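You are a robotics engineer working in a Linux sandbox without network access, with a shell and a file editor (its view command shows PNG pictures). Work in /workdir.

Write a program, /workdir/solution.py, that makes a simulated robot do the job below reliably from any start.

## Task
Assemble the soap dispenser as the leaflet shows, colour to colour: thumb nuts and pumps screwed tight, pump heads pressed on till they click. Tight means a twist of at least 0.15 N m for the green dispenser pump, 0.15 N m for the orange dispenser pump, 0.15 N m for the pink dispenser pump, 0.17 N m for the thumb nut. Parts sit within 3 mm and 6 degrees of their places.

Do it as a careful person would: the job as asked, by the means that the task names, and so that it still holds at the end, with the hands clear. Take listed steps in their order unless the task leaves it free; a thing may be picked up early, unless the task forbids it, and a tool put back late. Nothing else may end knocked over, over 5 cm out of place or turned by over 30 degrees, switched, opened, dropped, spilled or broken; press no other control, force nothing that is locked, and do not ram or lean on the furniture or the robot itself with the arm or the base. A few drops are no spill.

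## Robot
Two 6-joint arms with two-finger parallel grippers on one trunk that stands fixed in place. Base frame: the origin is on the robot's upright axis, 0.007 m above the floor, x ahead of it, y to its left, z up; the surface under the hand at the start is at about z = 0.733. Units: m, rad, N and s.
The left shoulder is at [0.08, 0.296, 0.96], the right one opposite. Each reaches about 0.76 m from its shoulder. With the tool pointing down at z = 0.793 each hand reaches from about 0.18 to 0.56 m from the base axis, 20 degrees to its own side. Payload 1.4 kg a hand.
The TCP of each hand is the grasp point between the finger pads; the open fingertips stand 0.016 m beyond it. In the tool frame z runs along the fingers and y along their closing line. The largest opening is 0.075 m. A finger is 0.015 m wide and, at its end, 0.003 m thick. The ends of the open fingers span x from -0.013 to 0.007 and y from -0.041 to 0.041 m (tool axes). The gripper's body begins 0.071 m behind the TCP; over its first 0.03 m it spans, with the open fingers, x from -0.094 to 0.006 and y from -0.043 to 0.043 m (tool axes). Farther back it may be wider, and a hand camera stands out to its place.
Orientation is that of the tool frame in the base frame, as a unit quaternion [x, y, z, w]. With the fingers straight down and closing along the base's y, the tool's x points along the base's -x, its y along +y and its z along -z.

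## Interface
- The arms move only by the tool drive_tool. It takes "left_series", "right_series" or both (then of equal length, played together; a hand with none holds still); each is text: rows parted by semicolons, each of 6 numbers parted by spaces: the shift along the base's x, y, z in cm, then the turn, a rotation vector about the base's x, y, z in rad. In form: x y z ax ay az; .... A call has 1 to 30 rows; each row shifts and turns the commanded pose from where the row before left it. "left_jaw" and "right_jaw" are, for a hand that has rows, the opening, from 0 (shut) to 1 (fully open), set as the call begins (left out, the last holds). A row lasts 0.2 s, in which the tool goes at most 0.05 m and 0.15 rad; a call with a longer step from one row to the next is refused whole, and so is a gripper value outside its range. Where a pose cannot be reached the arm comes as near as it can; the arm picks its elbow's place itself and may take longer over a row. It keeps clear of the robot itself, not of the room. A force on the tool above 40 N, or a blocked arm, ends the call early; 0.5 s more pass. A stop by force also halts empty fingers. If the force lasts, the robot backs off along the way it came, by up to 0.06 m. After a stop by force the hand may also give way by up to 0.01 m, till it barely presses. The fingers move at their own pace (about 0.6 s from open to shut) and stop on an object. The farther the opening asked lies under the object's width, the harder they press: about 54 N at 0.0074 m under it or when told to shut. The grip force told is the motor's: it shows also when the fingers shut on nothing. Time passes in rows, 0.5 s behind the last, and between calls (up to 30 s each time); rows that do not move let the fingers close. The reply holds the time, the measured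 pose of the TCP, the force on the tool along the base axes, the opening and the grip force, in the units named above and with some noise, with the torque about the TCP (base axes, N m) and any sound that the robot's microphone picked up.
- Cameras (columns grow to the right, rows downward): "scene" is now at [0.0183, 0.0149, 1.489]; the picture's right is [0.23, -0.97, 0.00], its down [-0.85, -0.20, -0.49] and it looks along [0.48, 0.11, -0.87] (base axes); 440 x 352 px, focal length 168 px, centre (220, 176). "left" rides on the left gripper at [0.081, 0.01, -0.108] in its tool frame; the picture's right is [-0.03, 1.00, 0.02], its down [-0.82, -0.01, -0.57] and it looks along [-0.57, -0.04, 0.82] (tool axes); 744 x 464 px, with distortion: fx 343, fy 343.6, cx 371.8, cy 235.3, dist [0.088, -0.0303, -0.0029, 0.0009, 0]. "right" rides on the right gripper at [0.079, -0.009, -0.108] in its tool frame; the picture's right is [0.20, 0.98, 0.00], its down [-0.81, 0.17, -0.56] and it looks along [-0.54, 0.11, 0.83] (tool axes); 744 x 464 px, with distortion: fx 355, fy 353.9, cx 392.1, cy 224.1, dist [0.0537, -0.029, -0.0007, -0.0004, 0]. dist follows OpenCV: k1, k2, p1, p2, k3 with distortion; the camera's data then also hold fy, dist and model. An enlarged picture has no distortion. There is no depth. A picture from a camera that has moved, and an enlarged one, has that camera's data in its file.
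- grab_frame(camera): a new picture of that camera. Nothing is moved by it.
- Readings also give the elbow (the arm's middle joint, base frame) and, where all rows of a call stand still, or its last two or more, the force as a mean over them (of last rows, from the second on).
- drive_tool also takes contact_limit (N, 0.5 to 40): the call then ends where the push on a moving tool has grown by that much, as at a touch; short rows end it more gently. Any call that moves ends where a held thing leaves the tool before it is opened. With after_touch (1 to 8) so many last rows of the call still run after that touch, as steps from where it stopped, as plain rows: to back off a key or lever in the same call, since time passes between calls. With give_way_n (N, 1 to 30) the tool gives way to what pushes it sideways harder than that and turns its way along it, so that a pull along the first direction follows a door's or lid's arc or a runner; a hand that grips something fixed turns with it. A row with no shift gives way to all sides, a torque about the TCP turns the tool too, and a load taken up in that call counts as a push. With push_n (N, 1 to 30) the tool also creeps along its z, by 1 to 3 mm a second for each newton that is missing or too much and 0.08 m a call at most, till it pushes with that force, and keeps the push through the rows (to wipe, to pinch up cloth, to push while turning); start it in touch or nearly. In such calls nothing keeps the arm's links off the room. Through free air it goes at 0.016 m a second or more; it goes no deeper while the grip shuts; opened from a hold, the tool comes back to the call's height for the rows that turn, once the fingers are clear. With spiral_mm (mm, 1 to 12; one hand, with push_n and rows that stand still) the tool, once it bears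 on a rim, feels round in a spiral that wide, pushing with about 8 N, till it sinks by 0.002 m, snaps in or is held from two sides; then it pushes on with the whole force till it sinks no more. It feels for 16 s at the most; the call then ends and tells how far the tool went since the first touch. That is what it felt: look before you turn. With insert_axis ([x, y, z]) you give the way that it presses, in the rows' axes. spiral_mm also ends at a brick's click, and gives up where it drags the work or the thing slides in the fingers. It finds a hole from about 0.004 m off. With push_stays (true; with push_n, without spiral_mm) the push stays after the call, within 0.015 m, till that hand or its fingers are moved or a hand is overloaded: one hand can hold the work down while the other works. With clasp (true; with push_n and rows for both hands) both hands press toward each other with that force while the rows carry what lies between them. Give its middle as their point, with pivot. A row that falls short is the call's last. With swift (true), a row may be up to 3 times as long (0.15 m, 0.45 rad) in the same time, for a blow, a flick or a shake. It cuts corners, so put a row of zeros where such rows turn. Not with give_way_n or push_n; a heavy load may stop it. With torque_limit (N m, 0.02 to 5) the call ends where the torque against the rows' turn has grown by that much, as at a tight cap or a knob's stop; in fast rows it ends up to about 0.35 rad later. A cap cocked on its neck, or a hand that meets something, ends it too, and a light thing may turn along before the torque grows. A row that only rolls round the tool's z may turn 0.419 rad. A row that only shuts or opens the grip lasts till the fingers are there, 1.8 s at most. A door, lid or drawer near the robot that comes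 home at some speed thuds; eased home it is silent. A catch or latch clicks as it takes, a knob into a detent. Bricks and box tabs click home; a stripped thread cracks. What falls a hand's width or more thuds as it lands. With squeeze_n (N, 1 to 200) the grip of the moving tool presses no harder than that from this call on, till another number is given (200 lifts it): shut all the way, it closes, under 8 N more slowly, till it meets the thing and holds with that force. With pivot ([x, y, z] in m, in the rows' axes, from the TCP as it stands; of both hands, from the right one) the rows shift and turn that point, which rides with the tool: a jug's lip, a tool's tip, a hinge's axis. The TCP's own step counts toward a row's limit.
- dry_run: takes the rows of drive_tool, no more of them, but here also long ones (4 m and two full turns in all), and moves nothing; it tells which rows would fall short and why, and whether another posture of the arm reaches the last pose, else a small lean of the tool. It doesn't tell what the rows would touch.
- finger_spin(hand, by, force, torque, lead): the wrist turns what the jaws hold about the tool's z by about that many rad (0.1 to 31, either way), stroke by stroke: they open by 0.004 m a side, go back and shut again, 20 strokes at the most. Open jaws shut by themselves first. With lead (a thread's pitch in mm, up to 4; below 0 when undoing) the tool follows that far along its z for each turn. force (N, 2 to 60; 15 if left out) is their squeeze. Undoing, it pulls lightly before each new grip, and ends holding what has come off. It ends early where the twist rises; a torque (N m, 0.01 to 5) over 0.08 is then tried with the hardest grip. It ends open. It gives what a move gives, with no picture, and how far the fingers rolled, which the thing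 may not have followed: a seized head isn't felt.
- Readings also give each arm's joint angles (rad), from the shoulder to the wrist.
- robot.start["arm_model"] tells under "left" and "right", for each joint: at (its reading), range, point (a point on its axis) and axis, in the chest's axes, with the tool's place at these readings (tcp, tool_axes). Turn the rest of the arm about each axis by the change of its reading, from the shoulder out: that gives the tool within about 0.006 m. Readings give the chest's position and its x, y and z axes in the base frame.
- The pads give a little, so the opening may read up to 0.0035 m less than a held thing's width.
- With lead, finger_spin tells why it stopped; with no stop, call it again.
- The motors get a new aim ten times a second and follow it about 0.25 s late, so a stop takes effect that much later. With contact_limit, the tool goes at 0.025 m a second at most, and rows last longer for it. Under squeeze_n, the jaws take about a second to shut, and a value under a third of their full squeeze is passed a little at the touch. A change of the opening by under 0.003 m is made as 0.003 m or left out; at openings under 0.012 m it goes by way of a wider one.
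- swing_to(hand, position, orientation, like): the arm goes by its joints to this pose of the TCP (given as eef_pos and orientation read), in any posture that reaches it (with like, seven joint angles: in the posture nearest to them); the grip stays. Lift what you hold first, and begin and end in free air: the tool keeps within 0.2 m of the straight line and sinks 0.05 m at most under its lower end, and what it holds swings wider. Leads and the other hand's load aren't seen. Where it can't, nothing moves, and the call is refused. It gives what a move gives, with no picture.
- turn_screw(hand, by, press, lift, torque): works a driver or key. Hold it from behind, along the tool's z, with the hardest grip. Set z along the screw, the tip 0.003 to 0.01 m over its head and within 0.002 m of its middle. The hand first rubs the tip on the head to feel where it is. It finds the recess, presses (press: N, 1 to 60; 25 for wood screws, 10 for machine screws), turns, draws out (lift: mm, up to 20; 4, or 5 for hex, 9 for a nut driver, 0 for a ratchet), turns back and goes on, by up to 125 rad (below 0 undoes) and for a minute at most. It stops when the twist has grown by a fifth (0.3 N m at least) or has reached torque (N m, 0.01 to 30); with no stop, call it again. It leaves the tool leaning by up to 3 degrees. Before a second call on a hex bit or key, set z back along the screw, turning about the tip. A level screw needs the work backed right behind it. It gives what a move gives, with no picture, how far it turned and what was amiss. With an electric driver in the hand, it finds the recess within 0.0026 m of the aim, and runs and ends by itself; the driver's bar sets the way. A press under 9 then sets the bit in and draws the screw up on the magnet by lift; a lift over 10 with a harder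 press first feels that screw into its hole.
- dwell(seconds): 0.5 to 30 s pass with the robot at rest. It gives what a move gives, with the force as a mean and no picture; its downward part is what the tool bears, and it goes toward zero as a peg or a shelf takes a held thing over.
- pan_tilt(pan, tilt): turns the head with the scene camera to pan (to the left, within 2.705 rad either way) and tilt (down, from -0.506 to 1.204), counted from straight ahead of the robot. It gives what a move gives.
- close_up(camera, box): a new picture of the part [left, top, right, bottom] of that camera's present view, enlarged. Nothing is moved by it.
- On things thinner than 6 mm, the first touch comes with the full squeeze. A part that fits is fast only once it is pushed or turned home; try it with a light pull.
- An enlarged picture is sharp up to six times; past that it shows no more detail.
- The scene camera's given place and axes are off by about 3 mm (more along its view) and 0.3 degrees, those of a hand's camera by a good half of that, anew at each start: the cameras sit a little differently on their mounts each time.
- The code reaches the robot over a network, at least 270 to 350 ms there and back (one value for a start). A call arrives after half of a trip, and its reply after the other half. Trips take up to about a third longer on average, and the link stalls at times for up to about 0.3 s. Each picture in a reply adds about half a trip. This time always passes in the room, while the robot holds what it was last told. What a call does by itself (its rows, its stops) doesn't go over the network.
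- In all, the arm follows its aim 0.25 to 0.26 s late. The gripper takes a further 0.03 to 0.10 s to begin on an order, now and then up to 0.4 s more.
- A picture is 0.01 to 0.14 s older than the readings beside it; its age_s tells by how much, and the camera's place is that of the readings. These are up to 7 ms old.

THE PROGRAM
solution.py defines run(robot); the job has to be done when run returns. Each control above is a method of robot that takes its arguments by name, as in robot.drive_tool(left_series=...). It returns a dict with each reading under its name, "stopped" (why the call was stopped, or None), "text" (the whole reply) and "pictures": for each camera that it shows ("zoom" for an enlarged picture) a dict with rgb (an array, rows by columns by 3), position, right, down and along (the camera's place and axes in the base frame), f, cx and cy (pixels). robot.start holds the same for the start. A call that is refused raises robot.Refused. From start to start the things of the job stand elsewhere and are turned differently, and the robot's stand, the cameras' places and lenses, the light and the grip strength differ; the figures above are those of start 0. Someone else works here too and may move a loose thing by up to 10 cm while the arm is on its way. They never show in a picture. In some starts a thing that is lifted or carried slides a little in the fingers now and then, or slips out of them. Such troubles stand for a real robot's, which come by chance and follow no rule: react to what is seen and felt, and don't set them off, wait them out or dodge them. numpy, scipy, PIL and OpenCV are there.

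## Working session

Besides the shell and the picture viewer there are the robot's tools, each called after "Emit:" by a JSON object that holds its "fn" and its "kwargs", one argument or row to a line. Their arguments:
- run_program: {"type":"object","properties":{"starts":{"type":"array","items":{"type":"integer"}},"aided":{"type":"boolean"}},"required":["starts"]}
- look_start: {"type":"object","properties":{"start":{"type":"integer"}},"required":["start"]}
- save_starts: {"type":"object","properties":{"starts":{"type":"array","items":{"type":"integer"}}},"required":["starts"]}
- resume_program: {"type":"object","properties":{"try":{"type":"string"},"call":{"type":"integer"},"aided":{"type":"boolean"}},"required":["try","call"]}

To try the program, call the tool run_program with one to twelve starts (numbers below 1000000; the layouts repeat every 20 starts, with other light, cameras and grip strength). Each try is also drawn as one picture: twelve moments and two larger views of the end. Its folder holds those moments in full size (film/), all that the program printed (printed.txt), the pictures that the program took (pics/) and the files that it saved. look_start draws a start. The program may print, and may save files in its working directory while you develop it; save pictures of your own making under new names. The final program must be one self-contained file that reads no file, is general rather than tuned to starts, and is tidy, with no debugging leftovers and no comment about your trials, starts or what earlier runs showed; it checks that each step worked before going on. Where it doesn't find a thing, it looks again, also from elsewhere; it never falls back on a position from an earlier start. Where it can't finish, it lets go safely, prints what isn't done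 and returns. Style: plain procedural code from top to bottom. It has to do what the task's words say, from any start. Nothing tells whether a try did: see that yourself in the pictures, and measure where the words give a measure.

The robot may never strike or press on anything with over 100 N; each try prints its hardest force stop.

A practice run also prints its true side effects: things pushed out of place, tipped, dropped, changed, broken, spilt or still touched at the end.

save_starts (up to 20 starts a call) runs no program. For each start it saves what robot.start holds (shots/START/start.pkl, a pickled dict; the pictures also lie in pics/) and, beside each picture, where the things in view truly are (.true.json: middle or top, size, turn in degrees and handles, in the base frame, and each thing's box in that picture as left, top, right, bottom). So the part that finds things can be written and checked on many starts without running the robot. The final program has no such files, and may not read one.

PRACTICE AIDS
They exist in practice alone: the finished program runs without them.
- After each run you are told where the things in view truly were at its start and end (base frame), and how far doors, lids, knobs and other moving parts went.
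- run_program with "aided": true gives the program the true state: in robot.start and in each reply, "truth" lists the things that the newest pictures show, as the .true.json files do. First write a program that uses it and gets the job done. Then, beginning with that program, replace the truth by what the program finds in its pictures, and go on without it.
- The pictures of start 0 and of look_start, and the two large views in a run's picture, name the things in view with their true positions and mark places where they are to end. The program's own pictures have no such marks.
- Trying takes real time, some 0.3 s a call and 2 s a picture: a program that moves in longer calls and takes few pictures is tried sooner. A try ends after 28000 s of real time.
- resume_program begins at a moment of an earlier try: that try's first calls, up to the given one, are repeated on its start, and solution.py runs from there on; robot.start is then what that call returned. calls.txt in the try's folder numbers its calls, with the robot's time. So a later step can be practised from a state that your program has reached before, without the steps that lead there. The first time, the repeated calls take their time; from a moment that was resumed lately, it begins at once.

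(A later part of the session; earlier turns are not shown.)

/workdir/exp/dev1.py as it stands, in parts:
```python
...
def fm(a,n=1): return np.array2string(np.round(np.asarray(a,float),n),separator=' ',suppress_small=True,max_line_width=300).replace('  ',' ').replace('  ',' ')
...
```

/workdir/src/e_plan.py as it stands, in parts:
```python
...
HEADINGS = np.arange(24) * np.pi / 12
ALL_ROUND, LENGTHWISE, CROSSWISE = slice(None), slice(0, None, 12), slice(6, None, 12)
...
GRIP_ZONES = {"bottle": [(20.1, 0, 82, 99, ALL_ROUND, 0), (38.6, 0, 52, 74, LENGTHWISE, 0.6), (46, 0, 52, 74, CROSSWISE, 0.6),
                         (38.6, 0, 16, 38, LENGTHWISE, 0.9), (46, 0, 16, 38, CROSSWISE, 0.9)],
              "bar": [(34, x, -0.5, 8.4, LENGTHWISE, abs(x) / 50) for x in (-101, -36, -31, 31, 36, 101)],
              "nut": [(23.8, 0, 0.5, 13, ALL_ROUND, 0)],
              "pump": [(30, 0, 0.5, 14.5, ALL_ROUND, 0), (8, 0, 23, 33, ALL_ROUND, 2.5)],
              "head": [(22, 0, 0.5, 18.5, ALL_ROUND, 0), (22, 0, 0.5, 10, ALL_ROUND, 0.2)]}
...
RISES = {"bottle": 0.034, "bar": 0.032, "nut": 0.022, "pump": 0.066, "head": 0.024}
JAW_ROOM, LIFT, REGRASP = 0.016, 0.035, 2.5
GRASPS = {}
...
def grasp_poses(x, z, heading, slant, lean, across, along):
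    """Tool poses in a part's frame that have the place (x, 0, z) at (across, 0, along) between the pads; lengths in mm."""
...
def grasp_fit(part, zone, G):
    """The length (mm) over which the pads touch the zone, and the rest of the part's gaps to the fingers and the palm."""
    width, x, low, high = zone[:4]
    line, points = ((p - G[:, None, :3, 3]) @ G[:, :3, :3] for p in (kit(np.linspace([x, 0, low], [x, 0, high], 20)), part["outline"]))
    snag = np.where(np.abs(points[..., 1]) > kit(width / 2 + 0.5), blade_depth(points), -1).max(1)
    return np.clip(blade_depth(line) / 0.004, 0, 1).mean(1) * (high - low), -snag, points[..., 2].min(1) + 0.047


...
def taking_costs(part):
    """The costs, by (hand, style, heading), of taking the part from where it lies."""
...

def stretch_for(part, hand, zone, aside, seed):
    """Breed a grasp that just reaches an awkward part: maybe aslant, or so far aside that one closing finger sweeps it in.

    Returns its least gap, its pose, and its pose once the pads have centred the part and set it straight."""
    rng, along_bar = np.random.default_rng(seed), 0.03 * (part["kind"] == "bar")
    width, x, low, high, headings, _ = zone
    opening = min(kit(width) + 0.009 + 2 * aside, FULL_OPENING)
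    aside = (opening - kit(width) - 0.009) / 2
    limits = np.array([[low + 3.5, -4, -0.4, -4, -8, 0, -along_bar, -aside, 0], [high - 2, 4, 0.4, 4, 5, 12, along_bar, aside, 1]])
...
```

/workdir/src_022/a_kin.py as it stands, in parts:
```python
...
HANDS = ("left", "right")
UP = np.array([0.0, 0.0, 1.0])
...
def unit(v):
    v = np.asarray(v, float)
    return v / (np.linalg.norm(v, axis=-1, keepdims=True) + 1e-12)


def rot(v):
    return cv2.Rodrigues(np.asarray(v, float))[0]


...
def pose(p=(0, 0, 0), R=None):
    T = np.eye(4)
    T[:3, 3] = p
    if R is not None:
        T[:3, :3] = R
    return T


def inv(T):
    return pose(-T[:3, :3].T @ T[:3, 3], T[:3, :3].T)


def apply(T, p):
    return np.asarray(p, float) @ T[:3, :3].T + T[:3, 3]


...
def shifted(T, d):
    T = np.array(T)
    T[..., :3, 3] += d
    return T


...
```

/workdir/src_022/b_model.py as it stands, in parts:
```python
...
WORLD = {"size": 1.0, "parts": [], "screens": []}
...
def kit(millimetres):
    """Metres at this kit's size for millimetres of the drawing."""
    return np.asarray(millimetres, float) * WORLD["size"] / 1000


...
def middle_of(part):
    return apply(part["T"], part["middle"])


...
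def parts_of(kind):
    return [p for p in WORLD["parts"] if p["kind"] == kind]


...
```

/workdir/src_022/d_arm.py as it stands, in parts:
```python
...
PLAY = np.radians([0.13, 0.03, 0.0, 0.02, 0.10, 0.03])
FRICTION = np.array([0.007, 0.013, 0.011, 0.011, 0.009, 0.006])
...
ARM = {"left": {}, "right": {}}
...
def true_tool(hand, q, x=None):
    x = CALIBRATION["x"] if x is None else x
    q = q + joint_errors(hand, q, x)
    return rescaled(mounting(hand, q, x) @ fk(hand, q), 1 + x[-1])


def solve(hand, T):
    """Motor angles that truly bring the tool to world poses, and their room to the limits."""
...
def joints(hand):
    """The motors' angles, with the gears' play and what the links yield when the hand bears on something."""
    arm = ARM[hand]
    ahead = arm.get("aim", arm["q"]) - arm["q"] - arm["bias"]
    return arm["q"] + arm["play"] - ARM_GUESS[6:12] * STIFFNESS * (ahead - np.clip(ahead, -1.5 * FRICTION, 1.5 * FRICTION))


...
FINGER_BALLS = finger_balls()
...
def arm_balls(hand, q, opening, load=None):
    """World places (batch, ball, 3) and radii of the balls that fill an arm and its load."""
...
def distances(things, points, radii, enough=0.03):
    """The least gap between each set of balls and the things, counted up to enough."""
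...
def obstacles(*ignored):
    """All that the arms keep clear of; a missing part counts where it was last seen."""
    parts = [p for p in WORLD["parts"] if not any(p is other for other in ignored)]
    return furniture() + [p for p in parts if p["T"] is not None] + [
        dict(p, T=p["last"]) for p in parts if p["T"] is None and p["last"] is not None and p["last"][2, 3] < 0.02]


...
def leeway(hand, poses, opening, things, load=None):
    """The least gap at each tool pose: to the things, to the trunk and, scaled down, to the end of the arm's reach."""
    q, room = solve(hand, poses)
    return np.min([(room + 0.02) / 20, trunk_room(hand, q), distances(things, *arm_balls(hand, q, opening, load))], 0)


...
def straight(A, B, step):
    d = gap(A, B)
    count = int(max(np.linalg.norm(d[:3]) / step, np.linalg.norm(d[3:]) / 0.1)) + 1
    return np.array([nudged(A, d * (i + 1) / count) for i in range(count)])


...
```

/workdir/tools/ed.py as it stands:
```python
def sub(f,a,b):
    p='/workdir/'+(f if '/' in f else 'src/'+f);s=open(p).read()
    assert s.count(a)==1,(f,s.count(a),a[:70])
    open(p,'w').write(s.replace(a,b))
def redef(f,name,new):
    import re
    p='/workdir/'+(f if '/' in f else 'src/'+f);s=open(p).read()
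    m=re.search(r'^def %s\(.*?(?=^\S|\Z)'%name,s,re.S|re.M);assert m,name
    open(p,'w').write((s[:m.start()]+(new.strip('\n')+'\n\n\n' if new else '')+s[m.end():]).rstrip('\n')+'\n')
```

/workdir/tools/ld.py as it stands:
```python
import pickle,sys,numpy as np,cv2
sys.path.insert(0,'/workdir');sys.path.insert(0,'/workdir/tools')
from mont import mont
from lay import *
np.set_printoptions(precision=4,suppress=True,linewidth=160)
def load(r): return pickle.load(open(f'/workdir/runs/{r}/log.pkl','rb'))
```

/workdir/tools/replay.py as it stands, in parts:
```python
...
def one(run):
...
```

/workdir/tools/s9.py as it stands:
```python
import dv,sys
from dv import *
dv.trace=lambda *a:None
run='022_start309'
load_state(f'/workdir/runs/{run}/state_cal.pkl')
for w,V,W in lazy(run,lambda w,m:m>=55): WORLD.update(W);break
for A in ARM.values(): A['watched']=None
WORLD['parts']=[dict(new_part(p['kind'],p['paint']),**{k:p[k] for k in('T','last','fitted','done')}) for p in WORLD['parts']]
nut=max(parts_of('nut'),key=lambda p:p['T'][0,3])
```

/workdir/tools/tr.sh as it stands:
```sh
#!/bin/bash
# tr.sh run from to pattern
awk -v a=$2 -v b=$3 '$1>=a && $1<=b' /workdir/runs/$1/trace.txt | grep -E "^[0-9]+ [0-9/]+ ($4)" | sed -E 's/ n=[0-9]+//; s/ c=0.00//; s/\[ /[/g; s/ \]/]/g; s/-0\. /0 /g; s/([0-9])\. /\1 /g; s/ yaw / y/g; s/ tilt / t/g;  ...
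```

```bash
cd /workdir/tools; grep -n -A6 '^def tool_axes' ../src/*.py | cut -d- -f3- ; sed -n '/^def distances/,/^def /p;/^def part_balls/,/^def /p;/^def trunk_room/,/^def /p;/^def settle/,/^def restate/p' ../src/d_arm.py | head -120;  sed -n '/^def locate_hand/,/^def /p' ../src/d_arm.py
```

```text
../src/a_kin.py:73:def tool_axes(heading, lean):
    """Fingers closing level, leaning from straight down toward the heading."""
    return rot(UP * heading) @ rot([0, np.pi - lean, 0])


# ---------------------------------------------------------------- kinematics

def part_balls(part):
    """Balls that fill a part, in its own frame."""
    balls = []
    for kind, _, *numbers in part["shape"]:
        middle, half = np.array(numbers[:3]), np.array(numbers[3:6])
        radius = min(half.min(), 0.012)
        if kind != HOLE and radius > 0.001:
            counts = np.ceil(half / max(radius, 0.007) - 0.01).astype(int)
            grid = np.meshgrid(*[np.linspace(radius - h, h - radius, n) for h, n in zip(half, counts)])
            balls += [[*(middle + p), radius] for p in np.stack(grid, -1).reshape(-1, 3)]
    return np.array(balls)


def arm_balls(hand, q, opening, load=None):
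def distances(things, points, radii, enough=0.03):
    """The least gap between each set of balls and the things, counted up to enough."""
    flat = points.reshape(-1, 3).T.astype(np.float32, order="C")
    radii = np.broadcast_to(radii, points.shape[:-1]).ravel().astype(np.float32)
    least = np.full(len(radii), enough, np.float32)
    low, high = (flat - radii).min(1, initial=9) - enough, (flat + radii).max(1, initial=-9) + enough
    for thing in things:
        shape, T = thing["shape"].astype(np.float32), thing["T"].astype(np.float32)
        middle, half = apply(T, shape[:, 2:5]), shape[:, 5:8] @ np.abs(T[:3, :3]).T
        close = ((middle + half > low) & (middle - half < high)).all(1)
        for i in np.flatnonzero(close & (shape[:, 0] != HOLE) & (shape[:, 5:7].min(1) > 0.001)):
            near = np.flatnonzero(flat[2] - radii < middle[i, 2] + half[i, 2] + enough)
            x, y, z = np.abs(T[:3, :3].T @ (flat[:, near] - middle[i, :, None].astype(np.float32)))
            hx, hy, hz = shape[i, 5:8]
            a, b = (x - hx, y - hy) if shape[i, 0] == BOX else (np.hypot(x, y) - hx, -1)
            outside = np.sqrt(np.maximum(a, 0) ** 2 + np.maximum(b, 0) ** 2 + np.maximum(z - hz, 0) ** 2)
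            inside = np.minimum(np.maximum(np.maximum(a, b), z - hz), 0)
            least[near] = np.minimum(least[near], outside + inside - radii[near])
    return least.reshape(points.shape[:-1]).min(-1)


def obstacles(*ignored):
def trunk_room(hand, q):
    """The gap to the trunk as the robot's own guard reckons it, from the motors' angles."""
    balls, T = hand_balls(hand, FULL_OPENING), fk(hand, q)
    balls = balls[(balls[:, 3] > 0.012) | (balls[:, 2] > 0.012)]
    points = balls[:, :3] @ T[:, :3, :3].transpose(0, 2, 1) + T[:, None, :3, 3]
    return distances([{"T": np.eye(4), "shape": TRUNK}], points, balls[:, 3] + 0.008)


def clearance(hand, q, things):
def settle(robot, hand, T, tolerance=0.0007, points=None, upright=0.4):
    """Ease the tool to a pose close by; the miss is judged at world points that ride with it."""
    arm = ARM[hand]
    points = T[None, :3, 3] if points is None else np.atleast_2d(points)
    way = np.zeros(6)

    def misses(q):
        now = true_tool(hand, q)
        off = (apply(now @ inv(T), points) - points) * [1, 1, upright]
        return np.r_[off.ravel() / np.sqrt(len(points)), 0.03 * gap(T, now)[3:]]

    for attempt in range(8):
        miss = misses(joints(hand))
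        if np.linalg.norm(miss) < tolerance * (1 + attempt / 8):
            break
        rates = np.array([misses(joints(hand) + 1e-4 * e) - miss for e in np.eye(6)]).T / 1e-4
        options = []
        for chosen in itertools.product((0, 1), repeat=6):
            A = rates * chosen
            step = np.linalg.solve(A.T @ A + 0.02 ** 2 * np.eye(6), -A.T @ miss)
            options.append((np.linalg.norm(miss + A @ step) + 0.0003 * LEVERS @ chosen, step))
        step = min(options[1:], key=lambda option: option[0])[1]
        ahead = arm["aim"] - joints(hand) - arm["bias"]
        fresh = np.maximum(np.minimum(ahead * np.sign(step), 1.3 * FRICTION), 0.8 * FRICTION) * np.sign(step)
        ahead = np.where(step * way > 0, ahead, np.where(step != 0, fresh, np.clip(ahead, -0.5 * FRICTION, 0.5 * FRICTION)))
        way = np.sign(step)
        drive(robot, hand, [joints(hand) + arm["bias"] + ahead + step])
    trace("settle", hand, attempt, np.linalg.norm(misses(joints(hand))))
    return np.linalg.norm(misses(joints(hand)))


def straight(A, B, step):
    d = gap(A, B)
    count = int(max(np.linalg.norm(d[:3]) / step, np.linalg.norm(d[3:]) / 0.1)) + 1
    return np.array([nudged(A, d * (i + 1) / count) for i in range(count)])


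def slide(robot, hand, T, step=0.008, jaw=None):
    """Move the tool in a straight line, or as far along it as the arm reaches."""
    path, room = solve(hand, straight(tool(hand), T, step))
    path = path[np.minimum.accumulate(room) > -0.1]
    return len(path) > 0 and drive(robot, hand, led(hand, path), jaw)


def travel(robot, hand, goal):
    """Take the arm to these joint angles through free air."""
    arm, route = ARM[hand], find_route(hand, goal, 0.02) or find_route(hand, goal, 0.007)
    if route is None:
        return False
    arm["watched"] = None
    for q in route:
        if np.abs(q - joints(hand)).max() > 0.004:
            ease = min(0.5, 0.008 / np.linalg.norm((q - joints(hand)) * LEVERS))
            path = [joints(hand) + (q - joints(hand)) * t for t in (ease, 1 - ease, 1)]
            if not drive(robot, hand, led(hand, path)):
                return False
            arm["trips"] += 1
            arm["bias"] += np.clip(q - joints(hand), -0.02, 0.02) * (np.abs(arm["moved"]) > 0.02) / min(arm["trips"] + 2, 10)
    return True


def set_jaw(robot, hand, opening, **options):
    drive(robot, hand, [ARM[hand]["aim"]], opening, **options)


def strain(hand, q, force=(0, 0, 0), torque=(0, 0, 0)):
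    """How far the aims have to lie beyond the joints for the tool to exert this world force and torque."""
    R = WORLD["base"][:3, :3]
    return jacobian(hand, q).T @ np.r_[R.T @ force, R.T @ torque] / STIFFNESS


def rest_posture(hand):
    """The folded posture in which an arm is least in the head camera's and the other arm's way."""
    side, eye = 1 if hand == "left" else -1, WORLD["eye"][:3, 3]
    q = np.array([[side * turn, back, fold, 1.3, 0, 0] for turn in np.arange(0, 0.85, 0.05) for back in (-0.5, -0.4, -0.3)
def locate_hand(robot, hand, doubtful=None):
    """Take a picture, find the hand camera's true pose from it and improve the arm's calibration."""
    arm, x, cover = ARM[hand], CALIBRATION["x"], CALIBRATION["cover"]
    passing = np.arange(len(x))[ERRORS[hand]][24:30]
    kept = np.ones(len(x))
    kept[passing] = np.exp(-arm["travel"] / 0.15 - 0.15)
    x, cover = x * kept, cover * np.outer(kept, kept)
    cover[passing, passing] += (1 - kept[passing] ** 2) * PASSING ** 2
    CALIBRATION.update(x=x, cover=cover)
    arm["travel"] = np.zeros(6)
    carry(hand)
    view = hand_picture(robot, hand)
    expected = view["T"]
    J = np.zeros((6, len(x)))
    for i in np.r_[ERRORS[hand], len(x) - 1]:
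        J[:, i] = gap(expected, true_camera(hand, x + 1e-5 * np.eye(len(x))[i])) / 1e-5
    steady = [i for i, b in enumerate(bodies()) if b is not doubtful and b is not arm["held"] and b["landmark"]]
    for least, share in ((60, 0.42), (200, 0.55)):
        view["T"], prior = expected, 1.5 * J @ cover @ J.T + spread(0.001, 0.25) ** 2
        fit = align([view], bodies(), steady, [view], expected[:3, 3], np.linalg.cholesky(prior))
        view["located"] = fit["count"] > least and fit["found"] > share and fit["far"] < 6
        trace("locate", hand, fit, gap(expected, view["T"]))
        if view["located"]:
            known = np.linalg.inv(fit["cover"])
            gained = known - np.linalg.inv(prior)
            blunt = np.linalg.inv(np.eye(6) + gained @ spread(0.00012, 0.03) ** 2)
            cover = np.linalg.inv(np.linalg.inv(cover) + J.T @ blunt @ gained @ J)
            CALIBRATION.update(x=x + cover @ J.T @ blunt @ known @ gap(expected, view["T"]), cover=(cover + cover.T) / 2)
            break
        cover = cover + np.diag(np.bincount(passing, (10 * PASSING) ** 2, len(x)))
    view["T"] = true_camera(hand, CALIBRATION["x"])
    carry(hand)
    return view


# ---------------------------------------------------------------- keeping clear

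def finger_balls():
```

```bash
cd /workdir/tools; cp ../src_022/e_plan.py ../src/e_plan.py; python3 - <<'E'
from ed import *
redef('e_plan.py','stretch_for','''
def breed(hand, limits, poses_of, fitness, seed):
    """The fittest numbers within limits, among those whose tool poses a hand can about reach, and their fitness."""
    rng, (low, high) = np.random.default_rng(seed), np.array(limits).T
    genes = low + (high - low) * rng.random((30000, len(low)))
    for generation in range(14):
        T = poses_of(genes)
        genes = genes[np.argsort(-np.minimum(np.minimum(solve(hand, T)[1], -0.3 - T[:, 2, 2]), -0.1), kind="stable")[:1200]]
        values = fitness(genes, poses_of(genes))
        best = genes[np.argsort(-values)[:25]]
        changes = rng.normal(size=(500, len(low))) * np.minimum(0.2 * (high - low), 0.15) * 0.82 ** generation
        genes = np.r_[best, np.clip(np.repeat(best, 20, 0) + changes, low, high)]
    return best[:1], values.max()


def stretch_for(part, hand, zone, seed):
    """Breed a grasp that just reaches an awkward part, maybe closing aslant.

    Returns its least gap, its pose, and its pose once the pads have set the part straight."""
    things, along_bar = obstacles(), 0.03 * (part["kind"] == "bar")
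    width, x, low, high, headings, _ = zone

    def grasps(genes, aslant=1):
        z, heading, slant, lean, across, along, offset, _ = genes.T
        if headings != ALL_ROUND:
            heading = HEADINGS[headings][0] - np.pi * (np.cos(heading - HEADINGS[headings][0]) < 0)
        return grasp_poses(x + 1000 * offset, 1000 * z, heading, slant * aslant, lean, 1000 * across, 1000 * along)

    def least_gap(genes, T):
        touch, gap_left, _ = grasp_fit(part, zone, grasps(genes, 0))
        way = unit(UP + genes[:, 7:] * (-T[:, :3, 2] - UP))
        gaps = [leeway(hand, shifted(T, way * reach), kit(width) + 0.009, things) for reach in (0, 0.012, 0.025, 0.04)]
        slant = np.abs(genes[:, 2])
        return np.min(gaps + [(touch - 3.5 - slant * width / 6) / 500, gap_left, 0.004 - 0.01 * slant], 0)

    limits = [(low / 1000 + 0.0035, high / 1000 - 0.002), (-4, 4), (-0.4, 0.4), (-4, 4), (-0.008, 0.005), (0, 0.012),
              (-along_bar, along_bar), (0, 1)]
    best, gap_left = breed(hand, limits, lambda genes: part["T"] @ grasps(genes), least_gap, seed)
    return gap_left, grasps(best)[0], grasps(best, 0)[0]


def swept(part, T, steps):
    """The places through which a small round part goes as the half-open fingers move from poses T by level steps."""
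    finger = FINGER_BALLS + [0, SWEEP_OPENING / 2, 0, 0]
    balls = np.r_[finger, finger * [1, -1, 1, 1]]
    points = balls[:, :3] @ T[:, :3, :3].transpose(0, 2, 1) + T[:, None, :3, 3]
    over = np.maximum(points[..., 2] - middle_of(part)[2] - 0.004, 0)
    reach = np.where(over < balls[:, 3], np.sqrt(np.abs(balls[:, 3] ** 2 - over ** 2)) + part["shape"][0, 5], 0)
    places = [np.tile(middle_of(part), (len(T), 1))]
    for share in np.linspace(0, 1, 20):
        away = (places[-1] - share * steps)[:, None] * [1, 1, 0] - points * [1, 1, 0]
        depth = np.maximum(reach - np.linalg.norm(away, axis=2), 0)
        places.append(places[-1] + unit(away[np.arange(len(T)), depth.argmax(1)]) * depth.max(1)[:, None])
    return np.stack(places, 1)


def sweep_for(part, hand, goals, seed):
    """Breed a stroke with which a fingertip pushes a small part toward one of the goals.

    Returns its worth, the tool's first pose, its step and the part's shift."""
    middle = middle_of(part)

    def poses_of(genes):
        T = np.tile(np.eye(4), (len(genes), 1, 1))
        T[:, :3, :3] = Rotation.from_euler("ZYZ", genes[:, :3]).as_matrix()
        tip = 0.014 * T[:, :3, 2] - T[:, :3, 1] * np.sign(T[:, 2:3, 1]) * SWEEP_OPENING / 2
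        return shifted(T, middle + genes[:, 3:6] - tip)

    def worth(genes, T):
        steps, places = genes[:, 6:], swept(part, T, genes[:, 6:])
        gaps = [leeway(hand, shifted(T, height * UP), SWEEP_OPENING, obstacles()) for height in (0, 0.015, 0.03)]
        gaps += [leeway(hand, shifted(T, share * steps), SWEEP_OPENING, obstacles(part)) for share in (0.25, 0.5, 0.75, 1)]
        gaps.append(distances(obstacles(part), places[:, 10:] + 0.008 * UP, 0.01))
        nearer = np.linalg.norm(goals - middle, axis=1).min() - np.linalg.norm(goals - places[:, -1:], axis=2).min(1)
        return nearer - 8 * np.maximum(0.0025 - np.min(gaps, 0), 0) - 0.1 * np.linalg.norm(steps, axis=1)

    limits = [(-4, 4), (1.8, 3.1), (-2, 2)] + [(-0.025, 0.025)] * 2 + [(-0.005, 0.001)] + [(-0.05, 0.05)] * 2 + [(0, 0)]
    best, value = breed(hand, limits, poses_of, worth, seed)
    return value, poses_of(best)[0], best[0, 6:], swept(part, poses_of(best), best[:, 6:])[0, -1] - middle


def easier_places(part):
    """The nearest places round a part from which it could be taken."""
    here, places = part["T"], []
    for distance in (0.02, 0.035, 0.055, 0.09, 0.15):
        for heading in HEADINGS[::2]:
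            part["T"] = shifted(here, distance * rot(UP * heading)[:, 0] + max(-here[2, 3], 0) * UP)
            if taking_costs(part).min() < 9:
                places.append(middle_of(part))
        if places:
            break
    part["T"] = here
    return np.array(places)
''')
sub('e_plan.py','JAW_ROOM, LIFT, REGRASP = 0.016, 0.035, 2.5','JAW_ROOM, SWEEP_OPENING, LIFT, REGRASP = 0.016, 0.05, 0.035, 2.5')
E
cat > t1.py <<'E'
from s9 import *
zone=GRIP_ZONES['nut'][0]
for pos in ([173.4,46.3],[172,35.2],[185,30],[180,70]):
  nut['T']=pose([pos[0]/1e3,pos[1]/1e3,0.0]);t=time.time();goals=easier_places(nut);print(pos,[fm(g[:2]*1e3,0) for g in goals],'%.0fs'%(time.time()-t),'stretch %.1f'%(1e3*stretch_for(nut,'left',zone,0)[0]))
  for h in HANDS:
    t=time.time();v,T,step,shift=sweep_for(nut,h,goals,0)
    print(' ',h,'worth %.1f'%(v*1e3),'z',fm(T[:3,2],2),'y',fm(T[:3,1],2),'step',fm(step*1e3),'shift',fm(shift*1e3),'gaps',fm([1e3*leeway(h,shifted(T,s*step)[None],.05,obstacles(nut))[0] for s in (0,.5,1)]),'%.0fs'%(time.time()-t))
E
python3 t1.py
```

```text
[173.4, 46.3] ['[173. -44.]'] 5s stretch -0.1
  left worth -0.0 z [ 0.74 -0.21 -0.63] y [0.65 0.04 0.76] step [ 0. -0.1 0. ] shift [0. 0. 0.] gaps [3. 3.1 3.1] 6s
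  right worth -0.0 z [-0.17 0.91 -0.37] y [-0.21 -0.4 -0.89] step [-0. 0.1 0. ] shift [0. 0. 0.] gaps [2.7 2.6 2.6] 5s
[172, 35.2] ['[172. -55.]'] 5s stretch -2.4
  left worth -0.0 z [ 0.66 0.58 -0.48] y [0.36 0.32 0.88] step [-0. -0. 0.] shift [0. 0. 0.] gaps [3.2 3.2 3.2] 6s
  right worth -0.0 z [-0.17 0.88 -0.46] y [-0.37 -0.48 -0.79] step [-0. 0. 0.] shift [0. 0. 0.] gaps [3. 3. 3.] 5s
[185, 30] ['[140. -48.]'] 4s stretch -1.0
  left worth -0.0 z [ 0.68 0.54 -0.49] y [0.36 0.33 0.87] step [-0. -0.1 0. ] shift [0. 0. 0.] gaps [3.9 3.9 3.9] 6s
  right worth -0.0 z [ 0.7 0.47 -0.54] y [0.41 0.36 0.84] step [-0.1 -0. 0. ] shift [0. 0. 0.] gaps [2.7 2.7 2.7] 5s
[180, 70] ['[105. -60.]', '[180. -80.]'] 5s stretch 0.6
  left worth -0.0 z [ 0.69 0.47 -0.56] y [0.08 0.71 0.7 ] step [-0. 0.1 0. ] shift [0. 0. 0.] gaps [2.7 2.8 2.9] 6s
  right worth -7.7 z [-0.16 0.91 -0.39] y [-0.32 -0.42 -0.85] step [ -6.7 -22.9 0. ] shift [0. 0. 0.] gaps [1.9 2.2 3.2] 5s
```

```bash
cd /workdir/tools; cat > t1.py <<'E'
from s9 import *
from multiprocessing import Pool
zone=GRIP_ZONES['nut'][0]
def f(a):
  x,y=a
  if x<160 and y<45: return '     -     '
  nut['T']=pose([x/1e3,y/1e3,0.0]);return '%5.1f/%5.1f'%tuple(1e3*stretch_for(nut,h,zone,0)[0] for h in HANDS)
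X=(130,150,165,180);Y=(78,60,40,20,0,-20)
R=Pool(2).map(f,[(x,y) for y in Y for x in X]);print(X)
for i,y in enumerate(Y): print('%4d'%y,*R[4*i:4*i+4])
E
python3 t1.py
```

```text
(130, 150, 165, 180)
  78  -1.7/-13.8   1.5/-16.4   2.3/-17.7   0.1/-19.0
  60  -3.0/ -6.8   2.1/-12.7   3.2/-14.1   0.5/-14.4
  40      -           -       -1.4/-11.6  -0.1/-11.3
  20      -           -       -5.1/ -4.3  -3.5/ -4.7
   0      -           -       -4.3/  1.8  -3.0/ -2.1
 -20      -           -        2.1/  4.0   0.8/  0.0
```

```bash
cd /workdir/tools; python3 - <<'E'
from ed import *
redef('e_plan.py','stretch_for','''
def stretch_for(part, hand, zone, seed, roam=0.0):
    """Breed a grasp that just reaches an awkward part, maybe closing aslant, if it were shifted by up to roam.

    Returns its least gap, its pose, its pose once the pads have set the part straight, and the shift."""
    things, along_bar = obstacles(part if roam else None), 0.03 * (part["kind"] == "bar")
    width, x, low, high, headings, _ = zone

    def grasps(genes, aslant=1):
        z, heading, slant, lean, across, along, offset = genes.T[:7]
        if headings != ALL_ROUND:
            heading = HEADINGS[headings][0] - np.pi * (np.cos(heading - HEADINGS[headings][0]) < 0)
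        return grasp_poses(x + 1000 * offset, 1000 * z, heading, slant * aslant, lean, 1000 * across, 1000 * along)

    def least_gap(genes, T):
        touch, gap_left, _ = grasp_fit(part, zone, grasps(genes, 0))
        way, slant = unit(UP + genes[:, 7:8] * (-T[:, :3, 2] - UP)), np.abs(genes[:, 2])
        gaps = [leeway(hand, shifted(T, way * reach), kit(width) + 0.009, things) for reach in (0, 0.012, 0.025, 0.04)]
        gaps += [(touch - 3.5 - slant * width / 6) / 500, gap_left, 0.004 - 0.01 * slant]
        return np.min(gaps, 0) - 0.08 * np.linalg.norm(genes[:, 8:], axis=1)

    limits = [(low / 1000 + 0.0035, high / 1000 - 0.002), (-4, 4), (-0.4, 0.4), (-4, 4), (-0.008, 0.005), (0, 0.012),
              (-along_bar, along_bar), (0, 1), (-roam, roam), (-roam, roam), (0, 0)]
    best, gap_left = breed(hand, limits, lambda genes: shifted(part["T"] @ grasps(genes), genes[:, 8:]), least_gap, seed)
    return gap_left, grasps(best)[0], grasps(best, 0)[0], best[0, 8:]
''')
redef('e_plan.py','sweep_for','''
def sweep_for(part, hand, wish, seed):
    """Breed a stroke with which a fingertip shifts a small part as wished.

    Returns its least gap, lessened by its miss, the tool's first pose and its step."""
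    middle = middle_of(part)
    behind = middle - unit(wish) * (part["shape"][0, 5] + 0.006)

    def poses_of(genes):
        T = np.tile(np.eye(4), (len(genes), 1, 1))
        T[:, :3, :3] = Rotation.from_euler("ZYZ", genes[:, :3]).as_matrix()
        lower_tip = 0.014 * T[:, :3, 2] - T[:, :3, 1] * np.sign(T[:, 2:3, 1]) * SWEEP_OPENING / 2
        return shifted(T, behind + genes[:, 3:6] - lower_tip)

    def least_gap(genes, T):
        steps = wish + 0.004 * unit(wish) + genes[:, 6:]
        places = swept(part, T, steps)
        gaps = [leeway(hand, shifted(T, height * UP), SWEEP_OPENING, obstacles()) for height in (0, 0.012, 0.024)]
        gaps += [leeway(hand, shifted(T, share * steps), SWEEP_OPENING, obstacles(part)) for share in (0.33, 0.67, 1)]
        gaps.append(distances(obstacles(part), places[:, 10:] + 0.008 * UP, 0.01, 0.003))
        return np.min(gaps, 0) - 0.4 * np.maximum(np.linalg.norm(places[:, -1] - middle - wish, axis=1) - 0.003, 0)

    limits = [(-4, 4), (1.8, 3.1), (-2, 2)] + [(-0.016, 0.016)] * 2 + [(-0.005, 0.001)] + [(-0.012, 0.012)] * 2 + [(0, 0)]
    best, gap_left = breed(hand, limits, poses_of, least_gap, seed)
    return gap_left, poses_of(best)[0], wish + 0.004 * unit(wish) + best[0, 6:]
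''')
redef('e_plan.py','easier_places','')
E
cat > t1.py <<'E'
from s9 import *
zone=GRIP_ZONES['nut'][0]
for pos in ([173.4,46.3],[172,35.2],[185,30],[170,15]):
  nut['T']=pose([pos[0]/1e3,pos[1]/1e3,0.0]);t=time.time();print(pos)
  for h0 in HANDS:
   g,_,_,wish=stretch_for(nut,h0,zone,0,0.045);print(' ',h0,'%.1f'%(g*1e3),fm(wish*1e3))
   for h in HANDS:
    t=time.time();v,T,step=sweep_for(nut,h,wish,0)
    print('    ',h,'worth %.1f'%(v*1e3),'z',fm(T[:3,2],2),'y',fm(T[:3,1],2),'step',fm(step*1e3),'shift',fm((swept(nut,T[None],step[None])[0,-1]-middle_of(nut))*1e3),'gaps',fm([1e3*leeway(h,shifted(T,s*step)[None],.05,obstacles(nut))[0] for s in (0,.5,1)]),'%.0fs'%(time.time()-t))
E
python3 t1.py
```

```text
[173.4, 46.3]
  left 1.8 [-7.2 12.4 0. ]
     left worth -2.4 z [ 0.81 0.13 -0.57] y [0.01 0.97 0.24] step [-4.6 9.7 0. ] shift [-4.1 11.6 0. ] gaps [-2.4 -2.1 -2.1] 5s
     right worth -1.6 z [-0.15 0.93 -0.32] y [-0.12 -0.34 -0.93] step [-5.1 5.5 0. ] shift [0. 0. 0.] gaps [3.1 3.1 3.1] 4s
  right -2.5 [-45. -36.2 0. ]
     left worth -10.0 z [ 0.67 0.48 -0.57] y [-0.49 -0.31 -0.82] step [-47.8 -35. 0. ] shift [-47.1 -36.3 0. ] gaps [ -9. -10.5 -9.7] 4s
     right worth -12.3 z [-0.02 0.92 -0.4 ] y [-0.39 -0.37 -0.84] step [-36.7 -28.4 0. ] shift [-48.3 -36.1 0. ] gaps [-12.1 -9.4 -10.2] 4s
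[172, 35.2]
  left -1.9 [-42.8 -30.1 0. ]
     left worth -9.7 z [ 0.63 0.51 -0.58] y [-0.46 -0.36 -0.81] step [-34.6 -30.5 0. ] shift [-43.4 -33.8 0. ] gaps [-8.9 -8.3 -9. ] 5s
     right worth -7.5 z [-0.1 0.93 -0.35] y [-0.37 -0.36 -0.86] step [-45.4 -44. 0. ] shift [-48.8 -25.8 0. ] gaps [-5.7 3.1 -5.5] 4s
  right -0.3 [-10.7 -40.7 0. ]
     left worth -8.5 z [ 0.86 -0.01 -0.51] y [-0.37 0.67 -0.64] step [-14.3 -44.8 0. ] shift [-12.6 -44.2 0. ] gaps [ -5. -11.8 -8.1] 4s
     right worth -7.1 z [-0.01 0.91 -0.41] y [-0.3 -0.39 -0.87] step [ 0.3 -56.6 0. ] shift [-14.5 -39.6 0. ] gaps [-6.7 -4.7 -4.5] 4s
[185, 30]
  left -0.9 [-3.5 12.5 0. ]
     left worth -1.0 z [ 0.74 0.49 -0.45] y [0.26 0.4 0.88] step [-9. 6.4 0. ] shift [0. 0. 0.] gaps [3.3 3.3 3.3] 5s
     right worth 1.6 z [-0.07 0.93 -0.35] y [-0.04 -0.36 -0.93] step [ 3.5 15.2 0. ] shift [-0.2 9.4 0. ] gaps [2.4 2.4 2.2] 4s
  right -0.4 [-23.9 -36.9 0. ]
     left worth -9.6 z [ 0.71 0.48 -0.51] y [-0.35 -0.4 -0.85] step [-21. -29.6 0. ] shift [-25. -34.6 0. ] gaps [-5.7 -7. -9.6] 5s
     right worth -8.4 z [ 0.01 0.89 -0.46] y [-0.22 -0.45 -0.87] step [-18.5 -28.4 0. ] shift [-28.5 -43.7 0. ] gaps [-6.3 -4.7 -4. ] 4s
[170, 15]
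  left 0.6 [ -1.2 -42.3 0. ]
     left worth -4.9 z [ 0.72 0.49 -0.5 ] y [0.26 0.48 0.84] step [ -9.7 -35.6 0. ] shift [ -1.4 -42.3 0. ] gaps [-4.9 -0.1 3.8] 4s
     right worth -4.2 z [ 0.67 0.52 -0.53] y [0.31 0.45 0.83] step [ 0.6 -36.8 0. ] shift [ -3.3 -41.2 0. ] gaps [-3.7 -4. -4.2] 4s
  right 1.1 [ -9.2 -20.3 0. ]
     left worth -5.2 z [ 0.82 -0.03 -0.57] y [-0.54 0.26 -0.8 ] step [ -2.7 -13.8 0. ] shift [ -3.8 -17.6 0. ] gaps [-4. -3.9 -3.8] 4s
     right worth -3.9 z [ 0.02 0.84 -0.55] y [-0.17 -0.54 -0.83] step [ -8.9 -13.1 0. ] shift [ -8.6 -18.8 0. ] gaps [-3.4 -2.2 -2. ] 4s
```

```bash
cd /workdir/tools; cat > t1.py <<'E'
from s9 import *
from multiprocessing import Pool
def f(a):
    pos,op,wish,h=a;dv.SWEEP_OPENING=op;wish=np.r_[wish,0]/1e3
    nut['T']=pose([pos[0]/1e3,pos[1]/1e3,0.0]);v,T,step=sweep_for(nut,h,wish,0)
    return ' '.join(map(str,[a,'worth %.1f'%(v*1e3),'z',fm(T[:3,2],2),'y',fm(T[:3,1],2),'step',fm(step[:2]*1e3,0),'shift',fm((swept(nut,T[None],step[None])[0,-1]-middle_of(nut))[:2]*1e3,0),'gaps',fm([1e3*leeway(h,shifted(T,s*step)[None],op,obstacles(nut))[0] for s in (0,.5,1)])]))
print('\n'.join(Pool(2).map(f,[((173,46),op,w,h) for w in((-8,14),(-3,22)) for h in HANDS for op in (0,.016,.03,.075)])))
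E
python3 t1.py
```

```text
((173, 46), 0, (-8, 14), 'left') worth 1.2 z [ 0.77 0.24 -0.59] y [-0.63 0.4 -0.66] step [-9. 19.] shift [-6. 13.] gaps [1.2 2.4 2.1]
((173, 46), 0.016, (-8, 14), 'left') worth -0.4 z [ 0.8 0.09 -0.59] y [-0.54 0.53 -0.65] step [-8. 19.] shift [-7. 15.] gaps [-0.2 0.9 -0.2]
((173, 46), 0.03, (-8, 14), 'left') worth -2.6 z [ 0.84 0.03 -0.54] y [-0.5 0.44 -0.75] step [ 0. 14.] shift [-6. 12.] gaps [-0.9 0.8 -2.1]
((173, 46), 0.075, (-8, 14), 'left') worth 1.1 z [ 0.82 0.25 -0.52] y [-0.06 0.94 0.35] step [-14. 11.] shift [-6. 12.] gaps [1.1 1.2 1.2]
((173, 46), 0, (-8, 14), 'right') worth -2.2 z [-0.15 0.81 -0.56] y [-0.15 -0.58 -0.8 ] step [1. 5.] shift [0. 0.] gaps [3.2 3.2 3.2]
((173, 46), 0.016, (-8, 14), 'right') worth -2.2 z [-0.17 0.83 -0.53] y [-0.07 -0.54 -0.84] step [2. 6.] shift [0. 0.] gaps [3.3 3.3 3.2]
((173, 46), 0.03, (-8, 14), 'right') worth -2.2 z [-0.15 0.92 -0.37] y [-0.21 -0.4 -0.9 ] step [-3. 6.] shift [0. 0.] gaps [3.4 3.4 3.4]
((173, 46), 0.075, (-8, 14), 'right') worth 1.9 z [-0.19 0.9 -0.39] y [ 0.03 -0.39 -0.92] step [-0. 22.] shift [-2. 13.] gaps [3.1 3.3 3.1]
((173, 46), 0, (-3, 22), 'left') worth -0.4 z [ 0.8 0.17 -0.57] y [-0.54 0.61 -0.58] step [-5. 22.] shift [-5. 19.] gaps [-0.2 2.1 0.6]
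((173, 46), 0.016, (-3, 22), 'left') worth -0.5 z [ 0.81 0.1 -0.58] y [-0.52 0.6 -0.61] step [-10. 23.] shift [-5. 21.] gaps [0.2 0.7 0.2]
((173, 46), 0.03, (-3, 22), 'left') worth -1.6 z [ 0.81 0.06 -0.59] y [-0.53 0.51 -0.68] step [-5. 17.] shift [-2. 19.] gaps [-1.3 1.3 0.3]
((173, 46), 0.075, (-3, 22), 'left') worth 0.5 z [ 0.82 0.23 -0.53] y [-0.07 0.95 0.3 ] step [-16. 19.] shift [-7. 20.] gaps [1.2 1.2 1.2]
((173, 46), 0, (-3, 22), 'right') worth -2.0 z [-0.22 0.88 -0.42] y [-0.16 -0.46 -0.87] step [ 0. 17.] shift [0. 7.] gaps [3. 2.9 2.8]
((173, 46), 0.016, (-3, 22), 'right') worth -3.2 z [-0.21 0.91 -0.36] y [-0.16 -0.4 -0.9 ] step [ 2. 14.] shift [1. 5.] gaps [2.8 2.8 2.6]
((173, 46), 0.03, (-3, 22), 'right') worth -3.5 z [-0.23 0.92 -0.31] y [-0.14 -0.34 -0.93] step [ 0. 19.] shift [2. 6.] gaps [2.3 2.3 2.1]
((173, 46), 0.075, (-3, 22), 'right') worth 1.1 z [-0.16 0.94 -0.29] y [-0.23 -0.32 -0.92] step [ 6. 22.] shift [-1. 17.] gaps [2.2 2.2 2.2]
```

```bash
cd /workdir/tools; cat replay.py | cut -c1-240; sed -n '/^def keep/,/^def save_state/p;/^def save_state/,$p' ../exp/dev1.py | cut -c1-260; sed -n '58,66p' ../runs/022_start309/calls.txt | cut -c1-200;  ./tr.sh 022_start309 135 900 'do |TROUBLE|grip|settle|stretch left' 200 | head -30
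```

```text
# replays locate_hand on the kept whole views of a run
from dv import *
import re,sys
from multiprocessing import Pool
def one(run):
    import dv
    d='/workdir/runs/'+run;L=pickle.load(open(d+'/log.pkl','rb'));load_state(d+'/state_cal.pkl');out=[];x0=CALIBRATION['x'];done=set()
    C={int(l.split()[0]):float(l.split()[1]) for l in open(d+'/calls.txt') if l[0].isdigit()}
    info={int(m[1]):([l for l in L if l[0]==m[2] and l[4]<C[int(m[1])]][-1],float(m[3])) for m in (re.match(r'(\d+) \S+ locate (\w+) n=\d+ found=(\S+)',l) for l in open(d+'/trace.txt')) if m}
    for w,V,W in lazy(run,lambda w,n:w!='survey'):
        WORLD.update(W)
        for v in V:
            if v['f']>400: continue
            c=[(np.linalg.norm((true_tool(i[0][0],i[0][2],x0)@ARM[i[0][0]]['mount'])[:3,3]-v['T'][:3,3]),m) for m,i in info.items() if 0<=W['n']-m<5]
            if not c or min(c)[0]>.025 or min(c)[1] in done: continue
            m=min(c)[1];(h,a,q,wr,_),f0=info[m];done.add(m)
            ARM[h].update(travel=np.abs(ARM[h]['q']-q),q=q,aim=q+ARM[h]['bias'],play=-PLAY*np.clip((a-q)/FRICTION*2,-1,1));got=[]
            dv.hand_picture=lambda r,h:dict(v,T=true_camera(h,CALIBRATION['x']))
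            dv.trace=lambda w,h,f,g:got.append((f,g))
            ok=locate_hand(None,h)['located'];f,g=got[-1]
            out.append((np.linalg.norm(g[:3])*1e3,ok,len(got),'%d %s %s f0=%.2f f=%.2f n=%d far=%.1f %s'%(m,h,fm(q,2),f0,f['found'],f['count'],f['far'],fg(g))))
    e=np.array([o[0] for o in out])
    return '\n'.join(['%s %d views, median %.1f rms %.1f'%(run,len(e),np.median(e),np.sqrt((e**2).mean()))]+['  %s %d %s'%o[1:] for o in out if o[0]>3.5 or o[2]>1])
if __name__=='__main__': print('\n'.join(Pool(2).map(one,sys.argv[1:],1)))
def save_state(tag):
    pickle.dump((WORLD,ARM,CALIBRATION,ROB['n']),open('state_%s.pkl'%tag,'wb'));pickle.dump(LOG,open('log.pkl','wb'));trace('STATE',tag)
def load_state(f):
    W,A,C,n=pickle.load(open(f,'rb'))
    if len(C['x'])==61:
        i=np.r_[0:30,36:66,72];x=np.zeros(73);x[i]=C['x'];c=np.diag(np.r_[ARM_DOUBT,ARM_DOUBT,0]**2);c[np.ix_(i,i)]=C['cover'];C=dict(x=x,cover=c)
    WORLD.update(W);ARM.update(A);CALIBRATION.update(C);ROB['n']=n
def show(hand,part,P,tag):
    A=ARM[hand];R=WORLD['base'][:3,:3];F=R@A['wrench'][:3];M=R@A['wrench'][3:]+np.cross(tool(hand)[:3,3]-P[:3,3],F)
    trace(tag,fg(gap(P,part['T'])),'F',fm(F),fm(M,2),'dq',fm((A['aim']-A['q']-A['bias'])*1e3,0),'open %.1f'%(A['opening']*1e3),'grip',ROB['last'][hand+'_grip_force'])
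def keep(what,*views):
def keep(what,*views):
    import copy
    import copy
    with open('views.pkl','ab') as f: pickle.dump((what,[{k:cv2.imencode('.png' if k=='hidden' else '.jpg',v[k],[cv2.IMWRITE_JPEG_QUALITY,97,cv2.IMWRITE_JPEG_SAMPLING_FACTOR,0x111111]*(k=='rgb'))[1] if k in('rgb','hidden') else v[k] for k in('rgb','f','c','hid
    with open('views.pkl','ab') as f: pickle.dump((what,[{k:cv2.imencode('.png' if k=='hidden' else '.jpg',v[k],[cv2.IMWRITE_JPEG_QUALITY,97,cv2.IMWRITE_JPEG_SAMPLING_FACTOR,0x111111]*(k=='rgb'))[1] if k in('rgb','hidden') else v[k] for k in('rgb','f','c','hid
def tie_truth(robot):
def tie_truth(robot):
    tr={t['name']:t for t in robot.start.get('truth',[])}
    tr={t['name']:t for t in robot.start.get('truth',[])}
    if tr:
    if tr:
        b=tr['dispenser board'];hd=tr['dispenser holder'];ROB['truth']=robot.start['truth']
        b=tr['dispenser board'];hd=tr['dispenser holder'];ROB['truth']=robot.start['truth']
        WORLD.update(true=inv(pose(hd['centre'][:2]+[hd['foot_top_z'][0]],rot(UP*np.radians(b['yaw'])))),truesize=b['size'][0]/.578)
        WORLD.update(true=inv(pose(hd['centre'][:2]+[hd['foot_top_z'][0]],rot(UP*np.radians(b['yaw'])))),truesize=b['size'][0]/.578)
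58 145.3 s close_up
59 147.6 s drive_tool
60 148.6 s drive_tool
61 149.6 s drive_tool
62 150.7 s drive_tool
63 151.8 s drive_tool
64 153.2 s drive_tool
65 154.2 s drive_tool
66 155.4 s drive_tool
142 TROUBLE nut it isn't to be found
156 stretch left (23.8, 0, 0.5, 13) -1.73 [16.3 14.58 -0.]
156 do nut left False lean 46.89 [-215.6 16.7 9.3] y60 t0.0
173 settle left 7 12.99
173 TROUBLE nut the hand doesn't get round it
187 do orange bottle left True lean 40 [0 0 52.5] y180 t0.0
195 settle left 2 1.26
196 grip 18.5 19.79
211 settle left 4 0.90
219 do pink bottle left True lean 40 [65 0 52.5] y0 t0.0
227 settle left 1 0.91
228 grip 18.5 19.79
249 settle left 7 1.61
257 do green bottle left True lean 0 [-65 0 52.5] y180 t0.0
267 settle left 1 1.30
268 grip 18.5 19.79
294 settle left 7 1.54
303 do bar left True lean 10 [0 0 86.4] y0 t0.0
312 settle left 1 1.12
313 grip 32.9 33.47
327 settle left 2 0.44
341 stretch left (23.8, 0, 0.5, 13) -8.07 [17.15 14.34 0.]
341 TROUBLE nut no hand gets at it
355 stretch left (23.8, 0, 0.5, 13) -10.25 [16.81 15.57 -0.]
355 TROUBLE nut no hand gets at it
368 do nut left True lean 60 [-118.1 0 99.5] y-60 t0.0
379 settle left 1 1.32
380 grip 22.7 23.43
414 settle left 0 0.64
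415 grip 22.9 23.43
```

```bash
cd /workdir/tools; sed -e 's/^def one(run):/def one(run,upto=1e9):/; s/        WORLD.update(W)$/        if W["n"]>upto: break\n        WORLD.update(W)/' -i replay.py; cat > t1.py <<'E'
from replay import *
import dv
run='022_start309';d='/workdir/runs/'+run;L=pickle.load(open(d+'/log.pkl','rb'));C={int(l.split()[0]):float(l.split()[1]) for l in open(d+'/calls.txt') if l[0].isdigit()}
for a,b in((58,64),(164,173)):
  one(run,a);dv.trace=lambda *a:None
  nut=max([p for p in parts_of('nut') if p['T'] is not None],key=lambda p:p['T'][0,3])
  for h,aim,q,wr,t in L:
    if C[a]-3<t<=C[b]+.3 and h=='left':
      ARM[h].update(q=q,play=-PLAY*np.clip((aim-q)/FRICTION*2,-1,1));T=true_tool(h,joints(h));pts,rad=arm_balls(h,joints(h)[None],.033)
      D=distances(obstacles(nut),pts[0][:,None],rad[:,None]);i=D.argmin()
      print('%.0f'%t,'nut top/mid in tool',fm(apply(inv(T),middle_of(nut))*1e3),'tips z',fm(apply(T,[[1e-3,s*.012,.016] for s in(-1,1)])[:,2]*1e3),'gap %.1f ball %d'%(D[i]*1e3,i),fm(pts[0,i]*1e3,0),'dq',fm((aim-q)*1e3,0),'q3 %.2f'%q[2],'F',fm(WORLD['base'][:3,:3]@wr[:3],0))
E
python3 t1.py; ./tr.sh 022_start309 156 174 '.' 200 | cut -c1-150
```

```text
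144 nut top/mid in tool [28.5 0.2 26.6] tips z [36.8 27.8] gap 4.4 ball 73 [134. 15. 104.] dq [ 4. 21. -2. -1. -2. 9.] q3 -0.99 F [-6. -2. 1.]
148 nut top/mid in tool [11.8 0.8 15.3] tips z [18.6 9.6] gap 0.9 ball 73 [138. 7. 86.] dq [ -9. 44. -59. 31. 14. -5.] q3 -1.07 F [-5. -1. 1.]
149 nut top/mid in tool [ 7.9 2.9 11.5] tips z [14.4 5.4] gap -0.3 ball 88 [ 57. -64. 33.] dq [-6. 7. 12. -6. 6. -2.] q3 -1.08 F [-4. -1. 2.]
150 nut top/mid in tool [ 9.5 1. 11.2] tips z [14.6 5.5] gap 0.2 ball 3 [164. 60. 2.] dq [-5. 5. -9. 20. 9. 2.] q3 -1.08 F [-5. -1. 2.]
151 nut top/mid in tool [10.3 1.1 12.9] tips z [16.2 7.2] gap 1.7 ball 73 [140. 6. 83.] dq [-4. 5. -4. 21. 6. 2.] q3 -1.09 F [-2. -0. 1.]
152 nut top/mid in tool [ 6.9 2.5 12.2] tips z [13.9 4.9] gap -1.1 ball 88 [ 56. -65. 33.] dq [ 0. 16. -13. 48. -10. 3.] q3 -1.05 F [-1. 0. 2.]
153 nut top/mid in tool [12.3 0.2 12.4] tips z [17. 8.] gap 2.2 ball 73 [140. 7. 84.] dq [ -3. 19. -12. 48. -17. 5.] q3 -1.06 F [1. 0. 0.]
359 nut top/mid in tool [29.7 7.7 27.5] tips z [41.3 32.2] gap 3.5 ball 73 [137. 5. 109.] dq [ -3. 24. -14. 10. 3. 5.] q3 -1.06 F [-5. -1. 1.]
362 nut top/mid in tool [21. 10.2 16.1] tips z [29.5 20.3] gap 0.2 ball 74 [124. 20. 85.] dq [ -9. 21. 18. -19. 5. 7.] q3 -1.09 F [-2. 1. 2.]
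363 nut top/mid in tool [20.4 10.1 15.4] tips z [28.6 19.4] gap 0.2 ball 74 [124. 20. 84.] dq [-11. 27. 25. 9. 5. 6.] q3 -1.10 F [-3. 0. 4.]
364 nut top/mid in tool [20.8 8.7 12.6] tips z [26.9 17.6] gap 0.4 ball 40 [193. 35. 46.] dq [ -5. 41. 10. 39. -11. 6.] q3 -1.10 F [-6. -1. 4.]
365 nut top/mid in tool [21.2 9.2 13.2] tips z [27.7 18.4] gap 0.5 ball 40 [193. 35. 47.] dq [ -8. 13. 27. 59. -11. 14.] q3 -1.09 F [1. 2. 4.]
366 nut top/mid in tool [20.3 6.7 17.1] tips z [28.2 19. ] gap 1.0 ball 74 [121. 22. 84.] dq [-11. 32. 12. 67. -10. 17.] q3 -1.04 F [-6. -1. 4.]
367 nut top/mid in tool [23.1 9.8 12.7] tips z [29.2 19.9] gap -0.3 ball 40 [194. 35. 48.] dq [-14. 34. -2. 26. -7. 16.] q3 -1.03 F [-7. -0. 4.]
368 nut top/mid in tool [22.8 10.6 12.2] tips z [29.1 19.7] gap -1.0 ball 40 [195. 35. 48.] dq [-15. 50. -5. 47. -9. 9.] q3 -1.02 F [2. 3. 4.]
369 nut top/mid in tool [19.6 7.4 10.3] tips z [24.3 14.8] gap 0.5 ball 40 [194. 36. 44.] dq [ -7. 45. 26. 68. -14. 16.] q3 -1.05 F [-2. -1. 3.]
370 nut top/mid in tool [17.2 5.8 9.4] tips z [21.4 11.9] gap 2.5 ball 74 [124. 23. 76.] dq [ -8. 38. 37. 92. -19. 21.] q3 -1.07 F [-2. 0. 3.]
156 locate left found=0.86 far=0.8 [-0.1 0.7 0.1][0 0.1 -0.1]
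156 recognised nut (23) 0.86 0.77 [173.2 35.7 9.3] y0 t0.0 | 0.55 0.56 [169.8 34.6 6.8] y-0 t180.0 TRUE [172 35.2 7.9] y16 t0
156 recognised nut (1) 0.87 0.77 [173.1 35.7 9.3] y0 t1.0 TRUE [172 35.2 7.9] y16 t0
156 early nut inf inf
156 stretch left (23.8, 0, 0.5, 13) -1.73 [16.3 14.58 -0.]
156 plan nut 9 9 4.11
156 do nut left False lean 46.89 [-215.6 16.7 9.3] y60 t0.0
160 locate left found=0.91 far=1.1 [-0.2 0.9 0.8][-0.1 -0.1 -0.1]
161 seen nut f=0.80 s=0.28 c=-0.01 [-0.5 -0.4 0.3][0 0 -0.] at [172.7 35.3 9.6] y0 t0.0 TRUE [172 35.2 7.9] y16 t0
163 locate left found=0.88 far=1.6 [0.1 1.9 0.1][-0.1 0 0.]
164 seen nut f=0.69 s=0.27 c=0.02 [0.3 0.1 0.][0 0 -0.] at [173 35.4 9.6] y-0 t0.0 TRUE [172 35.2 7.9] y16 t0
173 settle left 7 12.99
173 TROUBLE nut the hand doesn't get round it
```

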